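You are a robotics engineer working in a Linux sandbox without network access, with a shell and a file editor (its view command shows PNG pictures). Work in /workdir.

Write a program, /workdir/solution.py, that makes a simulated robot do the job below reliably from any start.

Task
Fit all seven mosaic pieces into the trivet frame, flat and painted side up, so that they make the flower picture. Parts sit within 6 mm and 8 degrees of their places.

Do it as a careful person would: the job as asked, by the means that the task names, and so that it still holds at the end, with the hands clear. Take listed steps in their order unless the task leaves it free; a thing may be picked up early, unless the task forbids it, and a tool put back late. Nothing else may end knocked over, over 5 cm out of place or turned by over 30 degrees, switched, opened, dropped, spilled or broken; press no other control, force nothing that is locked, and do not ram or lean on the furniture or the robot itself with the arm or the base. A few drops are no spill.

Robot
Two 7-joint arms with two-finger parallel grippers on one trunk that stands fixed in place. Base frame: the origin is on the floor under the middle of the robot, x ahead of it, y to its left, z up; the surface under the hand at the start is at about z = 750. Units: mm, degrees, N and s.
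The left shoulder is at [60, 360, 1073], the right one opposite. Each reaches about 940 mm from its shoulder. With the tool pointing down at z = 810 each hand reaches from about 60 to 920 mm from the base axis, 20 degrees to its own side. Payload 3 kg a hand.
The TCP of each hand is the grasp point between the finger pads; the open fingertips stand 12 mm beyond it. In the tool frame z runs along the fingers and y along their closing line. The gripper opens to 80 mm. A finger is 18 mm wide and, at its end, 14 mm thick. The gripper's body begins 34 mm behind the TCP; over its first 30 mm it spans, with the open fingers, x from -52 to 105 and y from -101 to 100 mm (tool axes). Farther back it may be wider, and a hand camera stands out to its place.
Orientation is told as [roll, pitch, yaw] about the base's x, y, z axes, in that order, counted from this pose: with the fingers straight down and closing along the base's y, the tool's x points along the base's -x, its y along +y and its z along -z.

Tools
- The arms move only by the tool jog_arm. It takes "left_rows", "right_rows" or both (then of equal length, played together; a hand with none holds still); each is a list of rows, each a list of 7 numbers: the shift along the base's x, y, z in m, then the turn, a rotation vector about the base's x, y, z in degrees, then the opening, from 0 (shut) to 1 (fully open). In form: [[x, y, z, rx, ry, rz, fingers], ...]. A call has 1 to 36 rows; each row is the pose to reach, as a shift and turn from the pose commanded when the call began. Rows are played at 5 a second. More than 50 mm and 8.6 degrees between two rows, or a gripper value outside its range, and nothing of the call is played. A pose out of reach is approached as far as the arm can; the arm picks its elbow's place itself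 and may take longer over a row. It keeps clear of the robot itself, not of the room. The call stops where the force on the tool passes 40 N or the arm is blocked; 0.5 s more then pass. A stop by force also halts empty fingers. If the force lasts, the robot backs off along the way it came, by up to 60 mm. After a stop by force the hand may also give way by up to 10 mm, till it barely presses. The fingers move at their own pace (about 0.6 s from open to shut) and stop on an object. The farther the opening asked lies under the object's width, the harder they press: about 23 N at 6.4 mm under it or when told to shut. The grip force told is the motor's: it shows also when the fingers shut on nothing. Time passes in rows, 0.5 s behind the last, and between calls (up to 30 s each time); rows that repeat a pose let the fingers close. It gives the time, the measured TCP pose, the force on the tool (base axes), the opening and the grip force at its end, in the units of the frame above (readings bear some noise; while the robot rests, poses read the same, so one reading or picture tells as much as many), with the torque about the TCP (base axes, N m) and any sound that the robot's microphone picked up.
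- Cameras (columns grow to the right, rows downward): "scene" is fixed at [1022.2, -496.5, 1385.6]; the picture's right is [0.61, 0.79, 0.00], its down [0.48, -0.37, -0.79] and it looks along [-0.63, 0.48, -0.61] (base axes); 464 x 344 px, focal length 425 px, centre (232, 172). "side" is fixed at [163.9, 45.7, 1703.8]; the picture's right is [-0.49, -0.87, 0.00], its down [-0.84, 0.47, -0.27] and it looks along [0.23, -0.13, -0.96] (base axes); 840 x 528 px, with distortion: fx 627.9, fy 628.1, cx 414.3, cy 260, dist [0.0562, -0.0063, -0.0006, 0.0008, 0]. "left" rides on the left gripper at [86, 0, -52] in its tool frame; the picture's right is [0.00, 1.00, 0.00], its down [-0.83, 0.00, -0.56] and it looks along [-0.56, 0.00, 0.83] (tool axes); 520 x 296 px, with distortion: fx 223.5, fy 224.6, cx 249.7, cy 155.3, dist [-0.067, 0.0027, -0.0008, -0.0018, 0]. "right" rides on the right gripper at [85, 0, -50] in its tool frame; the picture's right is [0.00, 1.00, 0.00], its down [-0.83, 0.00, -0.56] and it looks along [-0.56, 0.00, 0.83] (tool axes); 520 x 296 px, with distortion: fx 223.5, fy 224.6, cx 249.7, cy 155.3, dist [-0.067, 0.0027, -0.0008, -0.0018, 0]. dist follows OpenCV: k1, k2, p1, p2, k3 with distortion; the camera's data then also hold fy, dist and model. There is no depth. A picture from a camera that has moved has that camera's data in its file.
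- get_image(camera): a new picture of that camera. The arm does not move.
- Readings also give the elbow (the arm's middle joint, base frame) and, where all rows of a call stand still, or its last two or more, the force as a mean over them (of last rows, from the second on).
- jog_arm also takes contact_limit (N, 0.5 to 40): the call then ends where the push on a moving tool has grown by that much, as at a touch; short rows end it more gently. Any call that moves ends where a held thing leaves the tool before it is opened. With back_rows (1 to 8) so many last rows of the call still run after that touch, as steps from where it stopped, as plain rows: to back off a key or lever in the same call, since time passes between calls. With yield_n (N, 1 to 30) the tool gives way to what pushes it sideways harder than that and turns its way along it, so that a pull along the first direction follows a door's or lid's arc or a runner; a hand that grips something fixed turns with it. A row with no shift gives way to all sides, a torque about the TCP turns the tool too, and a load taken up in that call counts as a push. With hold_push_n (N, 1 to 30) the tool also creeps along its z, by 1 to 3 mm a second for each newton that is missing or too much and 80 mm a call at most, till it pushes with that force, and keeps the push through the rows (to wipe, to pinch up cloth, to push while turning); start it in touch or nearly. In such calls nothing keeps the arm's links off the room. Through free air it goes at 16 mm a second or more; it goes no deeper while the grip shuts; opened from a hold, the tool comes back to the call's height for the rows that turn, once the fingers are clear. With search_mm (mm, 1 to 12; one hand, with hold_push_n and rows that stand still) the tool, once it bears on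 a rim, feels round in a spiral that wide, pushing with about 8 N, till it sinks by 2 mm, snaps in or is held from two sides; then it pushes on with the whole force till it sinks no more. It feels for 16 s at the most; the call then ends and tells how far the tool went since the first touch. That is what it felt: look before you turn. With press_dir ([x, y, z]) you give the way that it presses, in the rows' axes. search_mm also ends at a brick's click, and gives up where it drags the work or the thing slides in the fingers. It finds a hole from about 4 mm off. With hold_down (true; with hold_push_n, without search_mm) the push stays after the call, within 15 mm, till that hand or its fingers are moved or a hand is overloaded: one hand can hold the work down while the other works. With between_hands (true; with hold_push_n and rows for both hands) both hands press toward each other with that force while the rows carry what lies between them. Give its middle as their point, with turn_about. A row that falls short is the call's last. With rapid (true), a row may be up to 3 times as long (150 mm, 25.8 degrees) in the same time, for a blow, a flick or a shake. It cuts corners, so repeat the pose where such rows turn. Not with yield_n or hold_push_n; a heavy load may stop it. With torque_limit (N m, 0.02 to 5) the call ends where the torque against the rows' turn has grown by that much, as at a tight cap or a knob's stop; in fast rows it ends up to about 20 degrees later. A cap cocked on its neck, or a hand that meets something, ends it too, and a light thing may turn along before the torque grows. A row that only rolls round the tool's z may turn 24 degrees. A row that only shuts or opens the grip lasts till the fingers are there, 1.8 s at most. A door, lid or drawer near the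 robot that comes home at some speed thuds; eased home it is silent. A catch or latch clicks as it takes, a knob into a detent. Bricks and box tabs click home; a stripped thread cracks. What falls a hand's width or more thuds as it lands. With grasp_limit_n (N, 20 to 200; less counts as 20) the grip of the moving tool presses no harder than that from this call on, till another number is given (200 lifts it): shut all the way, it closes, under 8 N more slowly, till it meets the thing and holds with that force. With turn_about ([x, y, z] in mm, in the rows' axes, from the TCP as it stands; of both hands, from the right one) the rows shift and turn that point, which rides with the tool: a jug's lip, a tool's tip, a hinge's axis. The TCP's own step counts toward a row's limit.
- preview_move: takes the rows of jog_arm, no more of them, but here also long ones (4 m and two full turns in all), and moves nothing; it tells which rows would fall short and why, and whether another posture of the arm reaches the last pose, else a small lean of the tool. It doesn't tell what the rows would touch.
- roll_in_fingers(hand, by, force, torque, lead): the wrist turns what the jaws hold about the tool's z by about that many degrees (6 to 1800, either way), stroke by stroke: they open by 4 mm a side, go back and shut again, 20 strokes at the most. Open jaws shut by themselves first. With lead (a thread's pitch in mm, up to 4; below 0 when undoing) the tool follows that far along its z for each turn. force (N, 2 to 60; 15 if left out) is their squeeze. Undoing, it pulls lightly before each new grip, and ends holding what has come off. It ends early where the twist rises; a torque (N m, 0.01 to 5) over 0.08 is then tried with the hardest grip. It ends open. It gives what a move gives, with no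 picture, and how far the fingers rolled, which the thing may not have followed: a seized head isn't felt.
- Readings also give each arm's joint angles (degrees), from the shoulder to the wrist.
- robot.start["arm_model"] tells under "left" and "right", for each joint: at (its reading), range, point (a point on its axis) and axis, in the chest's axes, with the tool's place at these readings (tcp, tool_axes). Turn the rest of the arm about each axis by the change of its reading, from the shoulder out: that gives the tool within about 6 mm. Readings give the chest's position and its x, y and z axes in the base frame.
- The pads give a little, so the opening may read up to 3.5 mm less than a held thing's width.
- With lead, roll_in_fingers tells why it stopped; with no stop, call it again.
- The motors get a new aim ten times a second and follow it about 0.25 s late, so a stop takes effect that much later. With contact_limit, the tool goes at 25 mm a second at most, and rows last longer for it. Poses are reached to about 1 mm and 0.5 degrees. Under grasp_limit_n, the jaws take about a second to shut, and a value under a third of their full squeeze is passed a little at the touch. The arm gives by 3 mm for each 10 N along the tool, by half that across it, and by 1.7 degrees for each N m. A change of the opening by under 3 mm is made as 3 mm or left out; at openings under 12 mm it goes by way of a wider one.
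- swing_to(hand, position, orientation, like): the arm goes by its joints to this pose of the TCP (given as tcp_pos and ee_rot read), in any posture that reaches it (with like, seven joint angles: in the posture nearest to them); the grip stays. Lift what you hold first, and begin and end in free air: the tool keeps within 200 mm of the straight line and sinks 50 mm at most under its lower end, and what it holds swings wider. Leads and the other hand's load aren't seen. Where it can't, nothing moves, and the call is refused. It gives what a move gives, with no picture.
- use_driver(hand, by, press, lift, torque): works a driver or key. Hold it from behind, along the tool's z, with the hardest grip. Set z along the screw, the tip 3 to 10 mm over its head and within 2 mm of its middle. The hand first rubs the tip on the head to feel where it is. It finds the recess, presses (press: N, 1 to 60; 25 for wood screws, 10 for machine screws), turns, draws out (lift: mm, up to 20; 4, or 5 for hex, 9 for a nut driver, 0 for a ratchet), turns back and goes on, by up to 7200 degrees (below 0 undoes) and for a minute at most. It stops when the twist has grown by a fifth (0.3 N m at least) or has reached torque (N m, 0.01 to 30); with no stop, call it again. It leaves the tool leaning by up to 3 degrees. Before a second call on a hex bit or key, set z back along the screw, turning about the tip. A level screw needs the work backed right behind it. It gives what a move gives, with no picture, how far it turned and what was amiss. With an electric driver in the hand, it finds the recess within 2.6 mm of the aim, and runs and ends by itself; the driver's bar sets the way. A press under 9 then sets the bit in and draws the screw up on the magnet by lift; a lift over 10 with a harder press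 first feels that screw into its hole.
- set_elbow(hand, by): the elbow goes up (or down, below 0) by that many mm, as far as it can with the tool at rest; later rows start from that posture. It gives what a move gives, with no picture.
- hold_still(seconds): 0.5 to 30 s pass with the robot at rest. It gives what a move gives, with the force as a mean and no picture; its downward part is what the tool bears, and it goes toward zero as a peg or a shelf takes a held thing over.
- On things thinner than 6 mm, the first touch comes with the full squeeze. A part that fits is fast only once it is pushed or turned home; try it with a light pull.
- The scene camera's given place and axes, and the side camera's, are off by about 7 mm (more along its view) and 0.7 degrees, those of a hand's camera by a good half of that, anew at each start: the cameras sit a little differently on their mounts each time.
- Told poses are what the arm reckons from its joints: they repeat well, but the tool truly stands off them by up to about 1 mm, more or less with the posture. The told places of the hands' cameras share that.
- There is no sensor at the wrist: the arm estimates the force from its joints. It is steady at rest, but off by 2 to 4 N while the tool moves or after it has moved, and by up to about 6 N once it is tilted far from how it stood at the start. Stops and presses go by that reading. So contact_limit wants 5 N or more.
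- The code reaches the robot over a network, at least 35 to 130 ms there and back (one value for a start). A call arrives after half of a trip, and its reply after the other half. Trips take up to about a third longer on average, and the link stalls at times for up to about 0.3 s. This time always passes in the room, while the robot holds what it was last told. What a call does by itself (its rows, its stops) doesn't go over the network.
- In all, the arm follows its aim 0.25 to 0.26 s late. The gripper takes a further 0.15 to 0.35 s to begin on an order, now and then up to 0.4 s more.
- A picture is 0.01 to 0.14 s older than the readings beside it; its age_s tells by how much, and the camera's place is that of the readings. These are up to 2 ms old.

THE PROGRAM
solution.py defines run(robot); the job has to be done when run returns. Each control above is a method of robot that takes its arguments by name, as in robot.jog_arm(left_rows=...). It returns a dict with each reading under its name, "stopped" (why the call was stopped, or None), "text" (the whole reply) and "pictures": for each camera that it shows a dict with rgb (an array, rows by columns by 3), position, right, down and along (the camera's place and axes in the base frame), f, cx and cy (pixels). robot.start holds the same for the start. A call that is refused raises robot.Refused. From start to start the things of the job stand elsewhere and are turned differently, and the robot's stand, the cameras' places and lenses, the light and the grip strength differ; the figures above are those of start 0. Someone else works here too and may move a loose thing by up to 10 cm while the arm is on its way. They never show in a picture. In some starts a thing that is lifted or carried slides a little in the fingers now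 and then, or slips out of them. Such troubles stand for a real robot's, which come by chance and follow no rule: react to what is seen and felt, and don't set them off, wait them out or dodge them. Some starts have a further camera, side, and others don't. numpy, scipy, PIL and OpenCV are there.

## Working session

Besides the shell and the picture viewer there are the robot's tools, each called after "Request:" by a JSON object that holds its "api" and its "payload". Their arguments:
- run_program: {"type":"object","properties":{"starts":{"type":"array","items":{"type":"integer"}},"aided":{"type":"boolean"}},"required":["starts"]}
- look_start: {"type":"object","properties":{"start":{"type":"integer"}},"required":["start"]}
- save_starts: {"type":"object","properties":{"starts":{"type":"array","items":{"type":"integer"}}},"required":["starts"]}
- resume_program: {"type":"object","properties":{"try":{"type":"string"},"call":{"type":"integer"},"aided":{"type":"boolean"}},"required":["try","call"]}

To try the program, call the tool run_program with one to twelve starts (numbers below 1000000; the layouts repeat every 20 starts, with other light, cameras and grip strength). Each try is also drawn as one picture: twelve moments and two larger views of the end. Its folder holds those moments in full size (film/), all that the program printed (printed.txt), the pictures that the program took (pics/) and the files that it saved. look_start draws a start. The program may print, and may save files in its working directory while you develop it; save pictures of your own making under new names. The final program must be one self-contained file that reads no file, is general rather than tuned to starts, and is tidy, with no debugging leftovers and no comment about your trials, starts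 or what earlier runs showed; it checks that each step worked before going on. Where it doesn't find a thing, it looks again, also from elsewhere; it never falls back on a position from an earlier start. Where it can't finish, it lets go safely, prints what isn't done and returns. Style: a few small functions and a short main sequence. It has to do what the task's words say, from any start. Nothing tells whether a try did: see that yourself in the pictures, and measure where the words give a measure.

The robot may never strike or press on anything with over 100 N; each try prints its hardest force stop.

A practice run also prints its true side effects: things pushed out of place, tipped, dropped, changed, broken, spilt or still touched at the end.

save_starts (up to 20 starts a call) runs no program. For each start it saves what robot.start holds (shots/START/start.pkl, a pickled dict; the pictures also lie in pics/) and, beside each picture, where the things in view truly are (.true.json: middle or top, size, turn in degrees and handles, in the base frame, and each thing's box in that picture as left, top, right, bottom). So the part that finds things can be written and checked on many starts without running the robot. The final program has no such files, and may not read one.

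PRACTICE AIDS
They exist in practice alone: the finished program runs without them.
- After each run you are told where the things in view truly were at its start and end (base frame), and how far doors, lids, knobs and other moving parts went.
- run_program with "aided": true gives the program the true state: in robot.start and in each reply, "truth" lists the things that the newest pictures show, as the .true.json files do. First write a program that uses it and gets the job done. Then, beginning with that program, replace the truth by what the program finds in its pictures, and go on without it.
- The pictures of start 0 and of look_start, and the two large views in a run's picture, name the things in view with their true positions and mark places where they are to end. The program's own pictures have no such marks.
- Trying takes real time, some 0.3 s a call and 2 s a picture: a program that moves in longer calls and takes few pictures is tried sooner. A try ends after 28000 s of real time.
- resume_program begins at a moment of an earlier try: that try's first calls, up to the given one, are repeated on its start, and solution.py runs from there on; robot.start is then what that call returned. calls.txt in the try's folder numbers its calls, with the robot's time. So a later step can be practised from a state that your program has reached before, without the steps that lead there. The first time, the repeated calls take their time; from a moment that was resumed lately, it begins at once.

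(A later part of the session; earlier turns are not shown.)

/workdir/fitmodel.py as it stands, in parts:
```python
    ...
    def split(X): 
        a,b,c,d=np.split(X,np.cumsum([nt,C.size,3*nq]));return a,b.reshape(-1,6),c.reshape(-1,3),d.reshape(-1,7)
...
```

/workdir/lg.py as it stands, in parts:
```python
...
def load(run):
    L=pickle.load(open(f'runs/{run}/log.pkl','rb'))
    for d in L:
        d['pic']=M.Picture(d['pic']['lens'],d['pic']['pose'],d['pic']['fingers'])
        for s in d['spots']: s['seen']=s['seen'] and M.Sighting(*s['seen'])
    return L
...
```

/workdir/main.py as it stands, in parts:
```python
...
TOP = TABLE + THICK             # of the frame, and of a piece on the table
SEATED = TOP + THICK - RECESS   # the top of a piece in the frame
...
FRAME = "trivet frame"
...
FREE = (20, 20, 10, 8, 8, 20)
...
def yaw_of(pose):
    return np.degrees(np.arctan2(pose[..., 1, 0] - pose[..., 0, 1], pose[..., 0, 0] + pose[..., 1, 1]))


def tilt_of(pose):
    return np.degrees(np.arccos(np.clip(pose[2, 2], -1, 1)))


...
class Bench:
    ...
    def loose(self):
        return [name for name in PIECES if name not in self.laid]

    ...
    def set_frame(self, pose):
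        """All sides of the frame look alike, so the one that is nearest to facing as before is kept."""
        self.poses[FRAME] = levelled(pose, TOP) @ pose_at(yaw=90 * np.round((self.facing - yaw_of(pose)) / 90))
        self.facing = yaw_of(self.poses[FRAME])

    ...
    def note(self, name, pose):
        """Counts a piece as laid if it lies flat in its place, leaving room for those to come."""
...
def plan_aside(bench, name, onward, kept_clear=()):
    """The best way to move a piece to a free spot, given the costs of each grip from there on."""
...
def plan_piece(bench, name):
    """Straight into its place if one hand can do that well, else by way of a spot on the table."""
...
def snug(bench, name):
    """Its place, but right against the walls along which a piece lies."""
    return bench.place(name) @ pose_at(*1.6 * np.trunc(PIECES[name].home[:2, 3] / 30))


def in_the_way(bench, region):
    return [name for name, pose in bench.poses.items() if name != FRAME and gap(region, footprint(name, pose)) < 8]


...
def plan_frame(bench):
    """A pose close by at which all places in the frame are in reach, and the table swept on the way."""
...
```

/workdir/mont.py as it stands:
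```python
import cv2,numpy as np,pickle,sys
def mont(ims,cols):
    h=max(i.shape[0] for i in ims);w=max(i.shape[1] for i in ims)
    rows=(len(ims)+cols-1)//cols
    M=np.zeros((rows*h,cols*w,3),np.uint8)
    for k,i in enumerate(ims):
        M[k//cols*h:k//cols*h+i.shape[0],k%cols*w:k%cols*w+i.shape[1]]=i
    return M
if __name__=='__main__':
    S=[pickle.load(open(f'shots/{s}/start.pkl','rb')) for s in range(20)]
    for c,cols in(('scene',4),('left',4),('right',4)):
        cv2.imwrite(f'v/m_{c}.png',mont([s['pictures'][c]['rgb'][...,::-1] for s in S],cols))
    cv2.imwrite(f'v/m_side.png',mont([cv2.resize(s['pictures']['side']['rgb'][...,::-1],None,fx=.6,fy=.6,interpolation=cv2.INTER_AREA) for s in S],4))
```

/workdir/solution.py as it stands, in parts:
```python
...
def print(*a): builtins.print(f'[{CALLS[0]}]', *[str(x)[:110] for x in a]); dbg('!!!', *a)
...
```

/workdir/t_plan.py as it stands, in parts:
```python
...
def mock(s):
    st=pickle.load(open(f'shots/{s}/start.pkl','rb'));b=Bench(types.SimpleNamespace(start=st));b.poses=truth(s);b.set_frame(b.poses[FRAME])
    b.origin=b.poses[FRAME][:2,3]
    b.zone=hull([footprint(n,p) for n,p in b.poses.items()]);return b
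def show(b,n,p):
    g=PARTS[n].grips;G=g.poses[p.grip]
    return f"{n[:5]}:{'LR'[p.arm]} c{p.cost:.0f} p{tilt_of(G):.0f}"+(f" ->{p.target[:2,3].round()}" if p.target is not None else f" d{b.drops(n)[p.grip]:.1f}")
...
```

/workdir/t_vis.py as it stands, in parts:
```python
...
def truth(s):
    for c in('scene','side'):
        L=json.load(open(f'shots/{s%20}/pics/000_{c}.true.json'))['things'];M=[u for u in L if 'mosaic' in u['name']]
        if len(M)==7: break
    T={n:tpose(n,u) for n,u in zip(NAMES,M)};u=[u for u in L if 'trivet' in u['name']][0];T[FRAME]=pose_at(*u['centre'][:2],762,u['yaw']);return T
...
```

View /workdir/runs/023_start9/pics/000_side.png

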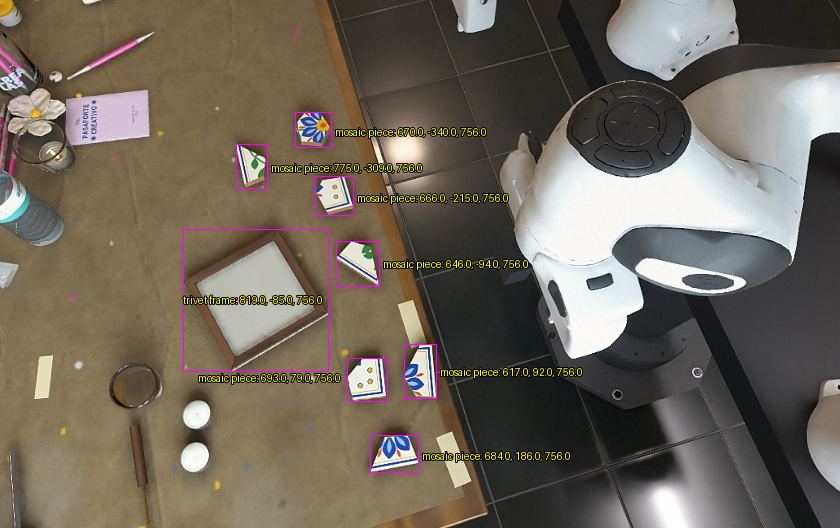

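View /workdir/runs/022_start149/film.png

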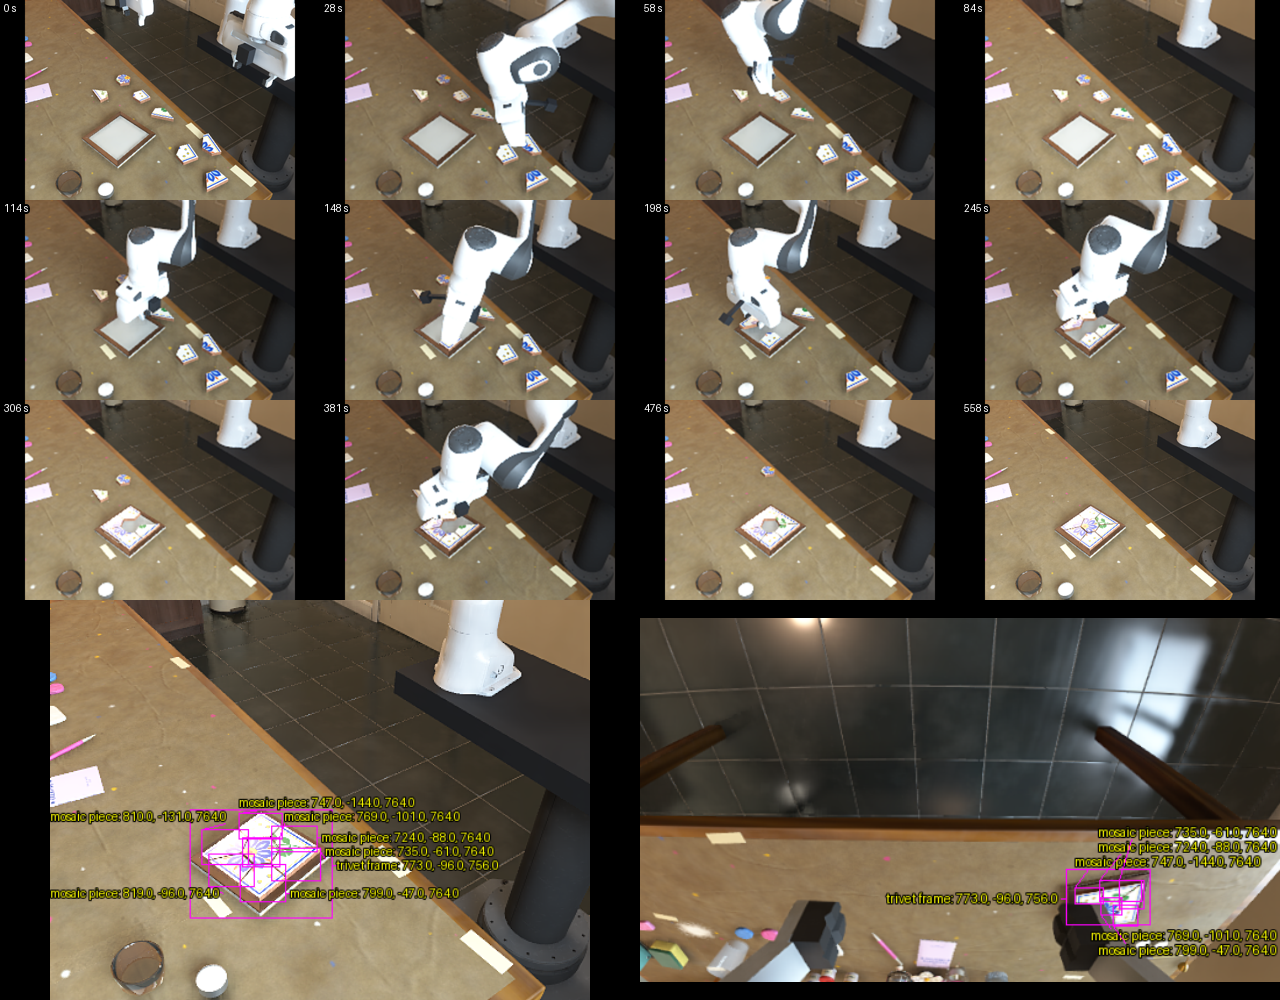

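```bash
cd /workdir && cat > t_rot.py <<'EOF'
from t_plan import *
import main,sys
from multiprocessing import Pool
def one(a):
    s,face=a
    st=pickle.load(open(f'shots/{s}/start.pkl','rb'));b=mock(s);b.facing=face;b.set_frame(b.poses[FRAME]);out=[];tot=0
    for k in range(20):
        if not b.loose():break
        tg,sw=plan_frame(b)
        if not np.allclose(tg,b.poses[FRAME]):
            for n in in_the_way(b,sw):
                p=plan_aside(b,n,0,[sw]);out.append('ASIDE');b.poses[n]=p.target
            out.append(f'DRAG {norm((tg-b.poses[FRAME])[:2,3]):.0f}');b.poses[FRAME]=tg
        n=b.loose()[0];p=plan_piece(b,n);out.append(show(b,n,p).split('->')[0]+('T' if p.target is not None else ''));tot+=p.cost
        if p.cost==np.inf: break
        if p.target is not None: b.poses[n]=p.target
        else:
            b.note(n,snug(b,n));assert n in b.laid
    return f"{s} {face:4} {b.origin.round()} tot {tot:.0f} "+'|'.join(out)
if __name__=="__main__":
    import os; print(os.cpu_count())
    with Pool(4) as P:
        for r in P.imap(one,[(s,f) for s in map(int,sys.argv[1:]) for f in (-90,0,90,180)]): print(r,flush=True)
EOF
OMP_NUM_THREADS=1 timeout 550 python t_rot.py 9 10 14 1 11 15 6
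```

```text
2
9  -90 [819. -85.] tot 111 DRAG 43|two d:R c14 p0 d0.0|three:R c2 p0 d0.0|side :R c7 p0 d0.0|leave:R c1 p0 d0.0|top p:R c53 p15 d5.2|stem:R c5 p0 d0.0|flowe:R c29 p0 d5.2
9    0 [819. -85.] tot inf DRAG 43|two d:R c2 p0 d0.0|three:R c12 p0 d0.0|side :L cinf p0 d0.0
9   90 [819. -85.] tot 114 DRAG 43|two d:R c2 p0 d0.0|three:R c17 p0 d0.0|side :R c1 p0 d0.0|leave:R c3 p0 d0.0|top p:L c20 p0 T|top p:R c4 p0 d0.0|stem:R c38 p15 d0.0|flowe:R c29 p0 d5.2
9  180 [819. -85.] tot 154 DRAG 43|two d:R c15 p0 d0.0|three:R c2 p0 d0.0|side :R c1 p0 d0.0|leave:L c45 p0 T|leave:R c31 p15 d0.0|top p:L c20 p0 T|top p:R c4 p0 d0.0|stem:R c7 p0 d0.0|flowe:R c29 p0 d5.2
10  -90 [748.  -9.] tot 46 DRAG 32|two d:L c2 p0 d0.0|three:L c0 p0 d0.0|side :R c5 p0 d0.0|leave:R c0 p0 d0.0|top p:L c8 p0 d0.0|stem:R c2 p0 d0.0|flowe:L c28 p0 d5.2
10    0 [748.  -9.] tot 70 DRAG 21|two d:L c3 p0 d0.0|three:L c26 p15 d0.0|side :L c3 p0 d0.0|leave:R c0 p0 d0.0|top p:L c4 p0 d0.0|stem:R c4 p0 d0.0|flowe:R c28 p0 d5.2
10   90 [748.  -9.] tot 48 DRAG 32|two d:L c3 p0 d0.0|three:L c1 p0 d0.0|side :L c1 p0 d0.0|leave:R c2 p0 d0.0|top p:L c4 p0 d0.0|stem:R c8 p0 d0.0|flowe:L c28 p0 d5.2
10  180 [748.  -9.] tot 103 DRAG 21|two d:L c29 p15 d0.0|three:L c0 p0 d0.0|side :R c8 p0 d0.0|leave:R c21 p0 T|leave:L c3 p0 d0.0|top p:L c7 p0 d0.0|stem:R c5 p0 d0.0|flowe:L c29 p0 d5.2
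14  -90 [736.  -1.] tot 84 DRAG 21|two d:R c10 p0 d0.0|three:L c1 p0 d0.0|side :L c16 p0 T|side :R c1 p0 d0.0|leave:R c0 p0 d0.0|top p:R c7 p0 d0.0|stem:R c18 p0 T|stem:R c2 p0 d0.0|flowe:R c28 p0 d5.2
14    0 [736.  -1.] tot 65 DRAG 11|two d:R c4 p0 d0.0|three:L c19 p0 T|three:R c3 p0 d0.0|side :L c4 p0 d0.0|leave:R c0 p0 d0.0|top p:L c4 p0 d0.0|stem:R c2 p0 d0.0|flowe:R c29 p0 d5.2
14   90 [736.  -1.] tot 44 DRAG 11|two d:R c2 p0 d0.0|three:L c3 p0 d0.0|side :L c1 p0 d0.0|leave:R c1 p0 d0.0|top p:L c4 p0 d0.0|stem:R c5 p0 d0.0|flowe:R c28 p0 d5.2
14  180 [736.  -1.] tot 72 DRAG 11|two d:R c4 p0 d0.0|three:L c1 p0 d0.0|side :L c1 p0 d0.0|leave:R c18 p0 T|leave:L c4 p0 d0.0|top p:R c5 p0 d0.0|stem:R c11 p0 d0.0|flowe:R c29 p0 d5.2
1  -90 [727.   6.] tot 69 two d:L c3 p0 d0.0|three:L c2 p0 d0.0|side :L c20 p0 T|side :R c4 p0 d0.0|leave:R c2 p0 d0.0|top p:L c8 p0 d0.0|stem:R c2 p0 d0.0|flowe:R c28 p0 d5.2
1    0 [727.   6.] tot 55 DRAG 11|two d:L c2 p0 d0.0|three:L c16 p0 d0.0|side :L c1 p0 d0.0|leave:R c2 p0 d0.0|top p:L c4 p0 d0.0|stem:R c2 p0 d0.0|flowe:R c28 p0 d5.2
1   90 [727.   6.] tot 65 DRAG 11|two d:R c2 p0 d0.0|three:L c0 p0 d0.0|side :L c1 p0 d0.0|leave:R c2 p0 d0.0|top p:L c19 p0 T|top p:L c4 p0 d0.0|stem:L c7 p0 d0.0|flowe:R c28 p0 d5.2
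1  180 [727.   6.] tot 48 DRAG 21|two d:R c5 p0 d0.0|three:L c0 p0 d0.0|side :L c1 p0 d0.0|leave:R c3 p0 d0.0|top p:L c7 p0 d0.0|stem:R c2 p0 d0.0|flowe:R c28 p0 d5.2
11  -90 [707. -23.] tot 47 two d:R c5 p0 d0.0|three:R c1 p0 d0.0|side :R c1 p0 d0.0|leave:R c0 p0 d0.0|top p:L c9 p0 d0.0|stem:R c2 p0 d0.0|flowe:L c28 p0 d5.2
11    0 [707. -23.] tot 43 two d:R c4 p0 d0.0|three:R c0 p0 d0.0|side :L c4 p0 d0.0|leave:R c0 p0 d0.0|top p:L c4 p0 d0.0|stem:R c2 p0 d0.0|flowe:R c28 p0 d5.2
11   90 [707. -23.] tot 41 two d:R c2 p0 d0.0|three:L c2 p0 d0.0|side :L c1 p0 d0.0|leave:R c0 p0 d0.0|top p:L c4 p0 d0.0|stem:R c3 p0 d0.0|flowe:R c28 p0 d5.2
11  180 [707. -23.] tot 54 two d:R c2 p0 d0.0|three:L c1 p0 d0.0|side :L c1 p0 d0.0|leave:R c14 p0 d0.0|top p:L c6 p0 d0.0|stem:R c3 p0 d0.0|flowe:L c28 p0 d5.2
15  -90 [794.  76.] tot 158 ASIDE|DRAG 43|two d:L c9 p0 d0.0|three:L c0 p0 d0.0|side :L c4 p0 d0.0|leave:R c30 p15 d0.0|top p:R c23 p0 T|top p:L c8 p0 d0.0|stem:R c11 p0 d0.0|flowe:R c46 p0 T|flowe:L c28 p0 d5.2
15    0 [794.  76.] tot 154 ASIDE|DRAG 43|two d:L c3 p0 d0.0|three:L c7 p0 d0.0|side :L c6 p0 d0.0|leave:R c27 p15 d0.0|top p:R c19 p0 T|top p:L c4 p0 d0.0|stem:R c14 p0 d0.0|flowe:R c46 p0 T|flowe:L c28 p0 d5.2
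15   90 [794.  76.] tot 166 ASIDE|DRAG 43|two d:R c3 p0 d0.0|three:L c3 p0 d0.0|side :L c2 p0 d0.0|leave:R c44 p15 T|leave:L c3 p0 d0.0|top p:R c8 p0 d0.0|stem:R c23 p0 T|stem:L c6 p0 d0.0|flowe:R c46 p0 T|flowe:L c28 p0 d5.2
15  180 [794.  76.] tot 163 ASIDE|DRAG 43|two d:L c12 p0 d0.0|three:L c0 p0 d0.0|side :L c1 p0 d0.0|leave:R c44 p15 T|leave:L c3 p0 d0.0|top p:R c9 p0 d0.0|stem:R c19 p0 T|stem:L c2 p0 d0.0|flowe:R c46 p0 T|flowe:L c28 p0 d5.2
6  -90 [692.  21.] tot 60 two d:L c4 p0 d0.0|three:L c0 p0 d0.0|side :L c2 p0 d0.0|leave:L c0 p0 d0.0|top p:L c5 p0 d0.0|stem:R c18 p0 T|stem:R c2 p0 d0.0|flowe:R c28 p0 d5.2
6    0 [692.  21.] tot 43 two d:L c2 p0 d0.0|three:R c2 p0 d0.0|side :L c2 p0 d0.0|leave:L c2 p0 d0.0|top p:L c4 p0 d0.0|stem:R c2 p0 d0.0|flowe:R c28 p0 d5.2
6   90 [692.  21.] tot 41 two d:L c2 p0 d0.0|three:L c1 p0 d0.0|side :L c1 p0 d0.0|leave:R c0 p0 d0.0|top p:L c4 p0 d0.0|stem:R c4 p0 d0.0|flowe:R c28 p0 d5.2
6  180 [692.  21.] tot 43 two d:R c5 p0 d0.0|three:L c0 p0 d0.0|side :L c1 p0 d0.0|leave:L c0 p0 d0.0|top p:L c4 p0 d0.0|stem:R c4 p0 d0.0|flowe:R c28 p0 d5.2
```

```bash
cd /workdir && python - <<'EOF'
from t_vis import *
for s in range(20):
    p=truth(s)[FRAME]; print(s,p[:2,3].round(),round(float(yaw_of(p))))
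EOF
cat t_reach.py | head -40; cat t_res.py
```

```text
0 [592.   1.] -88
1 [727.   6.] -154
2 [706. 103.] -93
3 [692. 177.] -95
4 [607.  55.] 3
5 [751.  68.] -9
6 [692.  21.] -170
7 [779.  43.] -97
8 [664. 126.] -94
9 [819. -85.] 106
10 [748.  -9.] 13
11 [707. -23.] -4
12 [606. -47.] -76
13 [644. 103.] -93
14 [736.  -1.] -91
15 [794.  76.] -89
16 [684.  42.] -88
17 [634. 118.] -84
18 [696. 167.] 101
19 [627.   0.] -98
from t_plan import *
def views(b,pt,d,ps):
    back=pose_at(86-.563*d,0,.826*d-52)
    return ' '.join(''.join(next((str(i) for i,p in enumerate(ps) if h.effort(pose_at(*pt,y*h.side,p)@back)<np.inf),'.') for y in range(45,-181,-45)) for h in b.hands)
for s in range(20):
    b=mock(s);a=views(b,b.poses[FRAME][:3,3],175,(28,20));f=b.poses[FRAME][:2,3]
    b.poses[FRAME]=plan_frame(b)[0]
    w=min((views(b,b.place(n)[:3,3],150,(0,15)) for n in PIECES),key=lambda v:-v.count('.'))
    print(s,f,a,'|',views(b,b.poses[FRAME][:3,3],175,(28,20)),'|',w)
from lg import *
from collections import defaultdict
R=defaultdict(list)
for run in sys.argv[1:]:
  L=load(run)
  for k,d in enumerate(L):
    for s in d['spots']:
        n=s['name'];p=d['pic']
        if n==M.FRAME or not s['seen'] or s['seen'].score<.9 or k<12: continue
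        if np.linalg.norm(p.pose[:3,3]-s['seen'].pose[:3,3])>150 or s['seen'].pose[2,3]>765: continue
        b=bench(s);pose=s['seen'].pose;sh=p.visible(M.PARTS[n].edges,pose,solids(b,n,pose))
        px,nm,found,span=p.match(sh,pose,3);e=-p.misfit(pose,sh.points,px,nm)/(span/3)
        N,O=M.sides(M.PIECES[n].outline)
        for i in range(len(N)):
            m=sh.outline&(sh.normals[:,:2]@N[i]>.999)&found
            if m.sum()>8:
                t=sh.points[m,:2]@[-N[i][1],N[i][0]];ee=e[m];h=len(t)//2;o=np.argsort(t)
                R[n,i].append((np.median(ee[o[:h]]),np.median(ee[o[h:]]),m.sum()/(sh.outline&(sh.normals[:,:2]@N[i]>.999)).sum()))
for k in sorted(R): print(k,len(R[k]),np.mean(R[k],0),np.std(R[k],0)[:2])
```

```bash
cd /workdir && cat > t_stat.py <<'EOF'
import pickle,glob,sys,collections,numpy as np
from main import *
np.set_printoptions(suppress=True,precision=2,linewidth=200)
R=collections.defaultdict(list)
for f in sorted(sum([glob.glob(f'runs/{a}*/log.pkl') for a in sys.argv[1:]],[])):
    L=pickle.load(open(f,'rb')); per=collections.defaultdict(list)
    for k,d in enumerate(L):
        for s in d['spots']:
            if s['name']==FRAME or not s['seen'] or k<14: continue
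            pose,score,outline=s['seen'][:3]
            if s['args'] and s['args'][0]!=FREE: continue
            if norm(d['pic']['pose'][:3,3]-pose[:3,3])>170 or score<.85 or tilt_of(pose)>4: continue
            z=pose[2,3]-(TOP if pose[2,3]<766 else SEATED)
            if abs(z)>3: continue
            row=[score,outline,z,*np.degrees(pose[2,:2])]
            R[s['name']].append(row); per[s['name']].append(row)
    print(f.split('/')[1], *[f"{n[:5]} {np.mean(per[n],0)[[1,3,4]]}" for n in ('top petals','flower centre','leaves') if per[n]])
for n in R: print(n,len(R[n]),np.mean(R[n],0),np.std(R[n],0))
EOF
python t_stat.py 022 021 018; sed -i 's/M.Sighting(\*s\[.seen.\])/M.Sighting(*s["seen"])/' lg.py; python lg.py 022_start109 49 50 47
```

```text
018_start0 top p [ 0.9   0.23 -0.7 ] flowe [ 0.92 -0.56 -0.1 ] leave [ 0.99 -0.37 -0.12]
018_start1 top p [ 0.95 -0.34  0.22] flowe [ 0.93  0.32 -0.06] leave [ 0.97 -0.03  0.07]
018_start13 top p [0.9  0.16 0.46] flowe [ 0.86 -0.65  0.03] leave [ 0.96 -0.56 -0.06]
018_start14 top p [0.95 0.5  0.09] flowe [ 0.87 -0.41  0.01] leave [ 0.98 -0.73 -0.17]
018_start15 top p [ 0.88 -0.05 -0.23] flowe [ 0.88 -0.5  -0.16] leave [ 0.98 -0.31 -0.08]
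018_start16 top p [0.9  0.17 0.02] flowe [0.92 0.39 0.01] leave [ 0.99 -0.09 -0.37]
018_start2 top p [ 0.9  -0.02  0.97] flowe [ 0.88 -0.59 -0.11] leave [ 0.94 -0.65 -0.44]
018_start3 top p [ 0.87  0.47 -0.57] flowe [ 0.89 -0.6  -0.23] leave [ 0.96 -0.43 -0.23]
018_start4 top p [ 0.91  0.   -0.12] flowe [ 0.91 -0.09  0.  ] leave [ 0.98  0.3  -0.03]
018_start5 top p [0.89 0.12 0.52] flowe [ 0.87 -0.6  -0.02] leave [ 0.95 -0.09  0.04]
021_start100 top p [ 0.92 -0.19  0.23] flowe [0.87 0.09 0.02] leave [ 0.98  0.21 -0.14]
021_start101 top p [0.92 0.1  0.13] flowe [ 0.92 -0.01  0.02] leave [ 0.99 -0.03 -0.11]
021_start102 top p [ 0.9  -0.25  0.09] flowe [ 0.86 -0.43 -0.18] leave [ 0.95 -0.28 -0.23]
021_start103 top p [ 0.89  0.37 -0.49] flowe [ 0.88 -0.18 -0.3 ] leave [ 0.98 -0.65 -0.41]
021_start104 top p [ 0.93 -0.14 -0.17] flowe [ 0.89 -0.05 -0.45] leave [ 0.98  0.61 -0.32]
021_start105 top p [0.9 0.3 0.8] flowe [ 0.9  -0.55  0.07] leave [ 0.96 -0.4   0.47]
021_start107 top p [0.9  0.04 0.61] flowe [ 0.88 -0.22 -0.07] leave [ 1.   -0.24 -0.21]
021_start109 top p [0.92 1.1  0.07] flowe [ 0.89  0.1  -0.36] leave [ 0.94 -0.87 -0.67]
021_start113 top p [ 0.92 -0.12  0.3 ] flowe [ 0.91 -0.01  0.07] leave [ 0.99 -0.53 -0.48]
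021_start114 top p [ 0.98 -0.2   0.45] flowe [ 0.91  0.04 -0.05] leave [ 0.98 -0.5  -1.26]
021_start115 top p [0.92 0.58 0.21] flowe [0.9  0.08 0.19] leave [ 0.95 -0.47 -0.29]
021_start116 top p [ 0.89 -0.32  1.24] flowe [0.93 0.35 0.2 ] leave [ 0.97 -0.72 -0.33]
022_start10 top p [0.91 0.1  0.22] flowe [ 0.9  -0.04  0.13] leave [ 0.98 -0.63 -0.63]
022_start101 top p [ 0.94  0.2  -0.51] flowe [ 0.93  0.02 -0.19] leave [0.98 0.02 0.1 ]
022_start109 top p [ 0.88  1.47 -1.29] leave [ 0.95 -0.99 -0.48]
022_start113 top p [0.9  0.08 0.1 ] flowe [ 0.93 -0.36 -0.31] leave [ 0.96 -0.42 -0.29]
022_start114 top p [ 0.97 -0.26  0.45] flowe [ 0.93 -0.03 -0.1 ] leave [ 0.98 -0.2  -0.24]
022_start121 top p [ 0.95 -0.17  0.25] flowe [ 0.93  0.21 -0.02] leave [0.98 0.07 0.12]
022_start129 top p [ 0.93 -0.22  0.15] flowe [ 0.93 -0.12 -0.23] leave [ 0.95 -0.68 -0.88]
022_start132 top p [ 0.92 -0.64  1.31] flowe [ 0.9   0.03 -0.21] leave [ 0.96 -0.91 -0.84]
022_start149 top p [ 0.89  1.21 -0.57] flowe [ 0.84 -0.07 -0.2 ] leave [ 0.97 -0.93 -0.77]
022_start16 top p [ 0.91  0.18 -0.2 ] flowe [ 0.92  0.11 -0.3 ] leave [ 0.97  0.12 -0.21]
two dots 91 [ 0.99  0.99 -0.    0.06  0.04] [0.02 0.03 0.46 0.28 0.27]
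three dots 80 [ 0.99  0.99 -0.    0.07 -0.14] [0.02 0.01 0.49 0.29 0.23]
side petals 89 [0.98 0.95 0.31 0.02 0.06] [0.02 0.04 0.47 0.42 0.45]
leaves 114 [ 0.98  0.97  0.37 -0.4  -0.36] [0.02 0.03 0.76 0.46 0.63]
top petals 142 [ 0.95  0.9   0.2   0.53 -0.27] [0.02 0.04 0.65 0.87 0.98]
stem 80 [ 0.98  0.96 -0.16 -0.1   0.13] [0.02 0.03 0.46 0.37 0.46]
flower centre 83 [ 0.93  0.9   0.14 -0.13 -0.1 ] [0.02 0.03 0.51 0.34 0.26]
```

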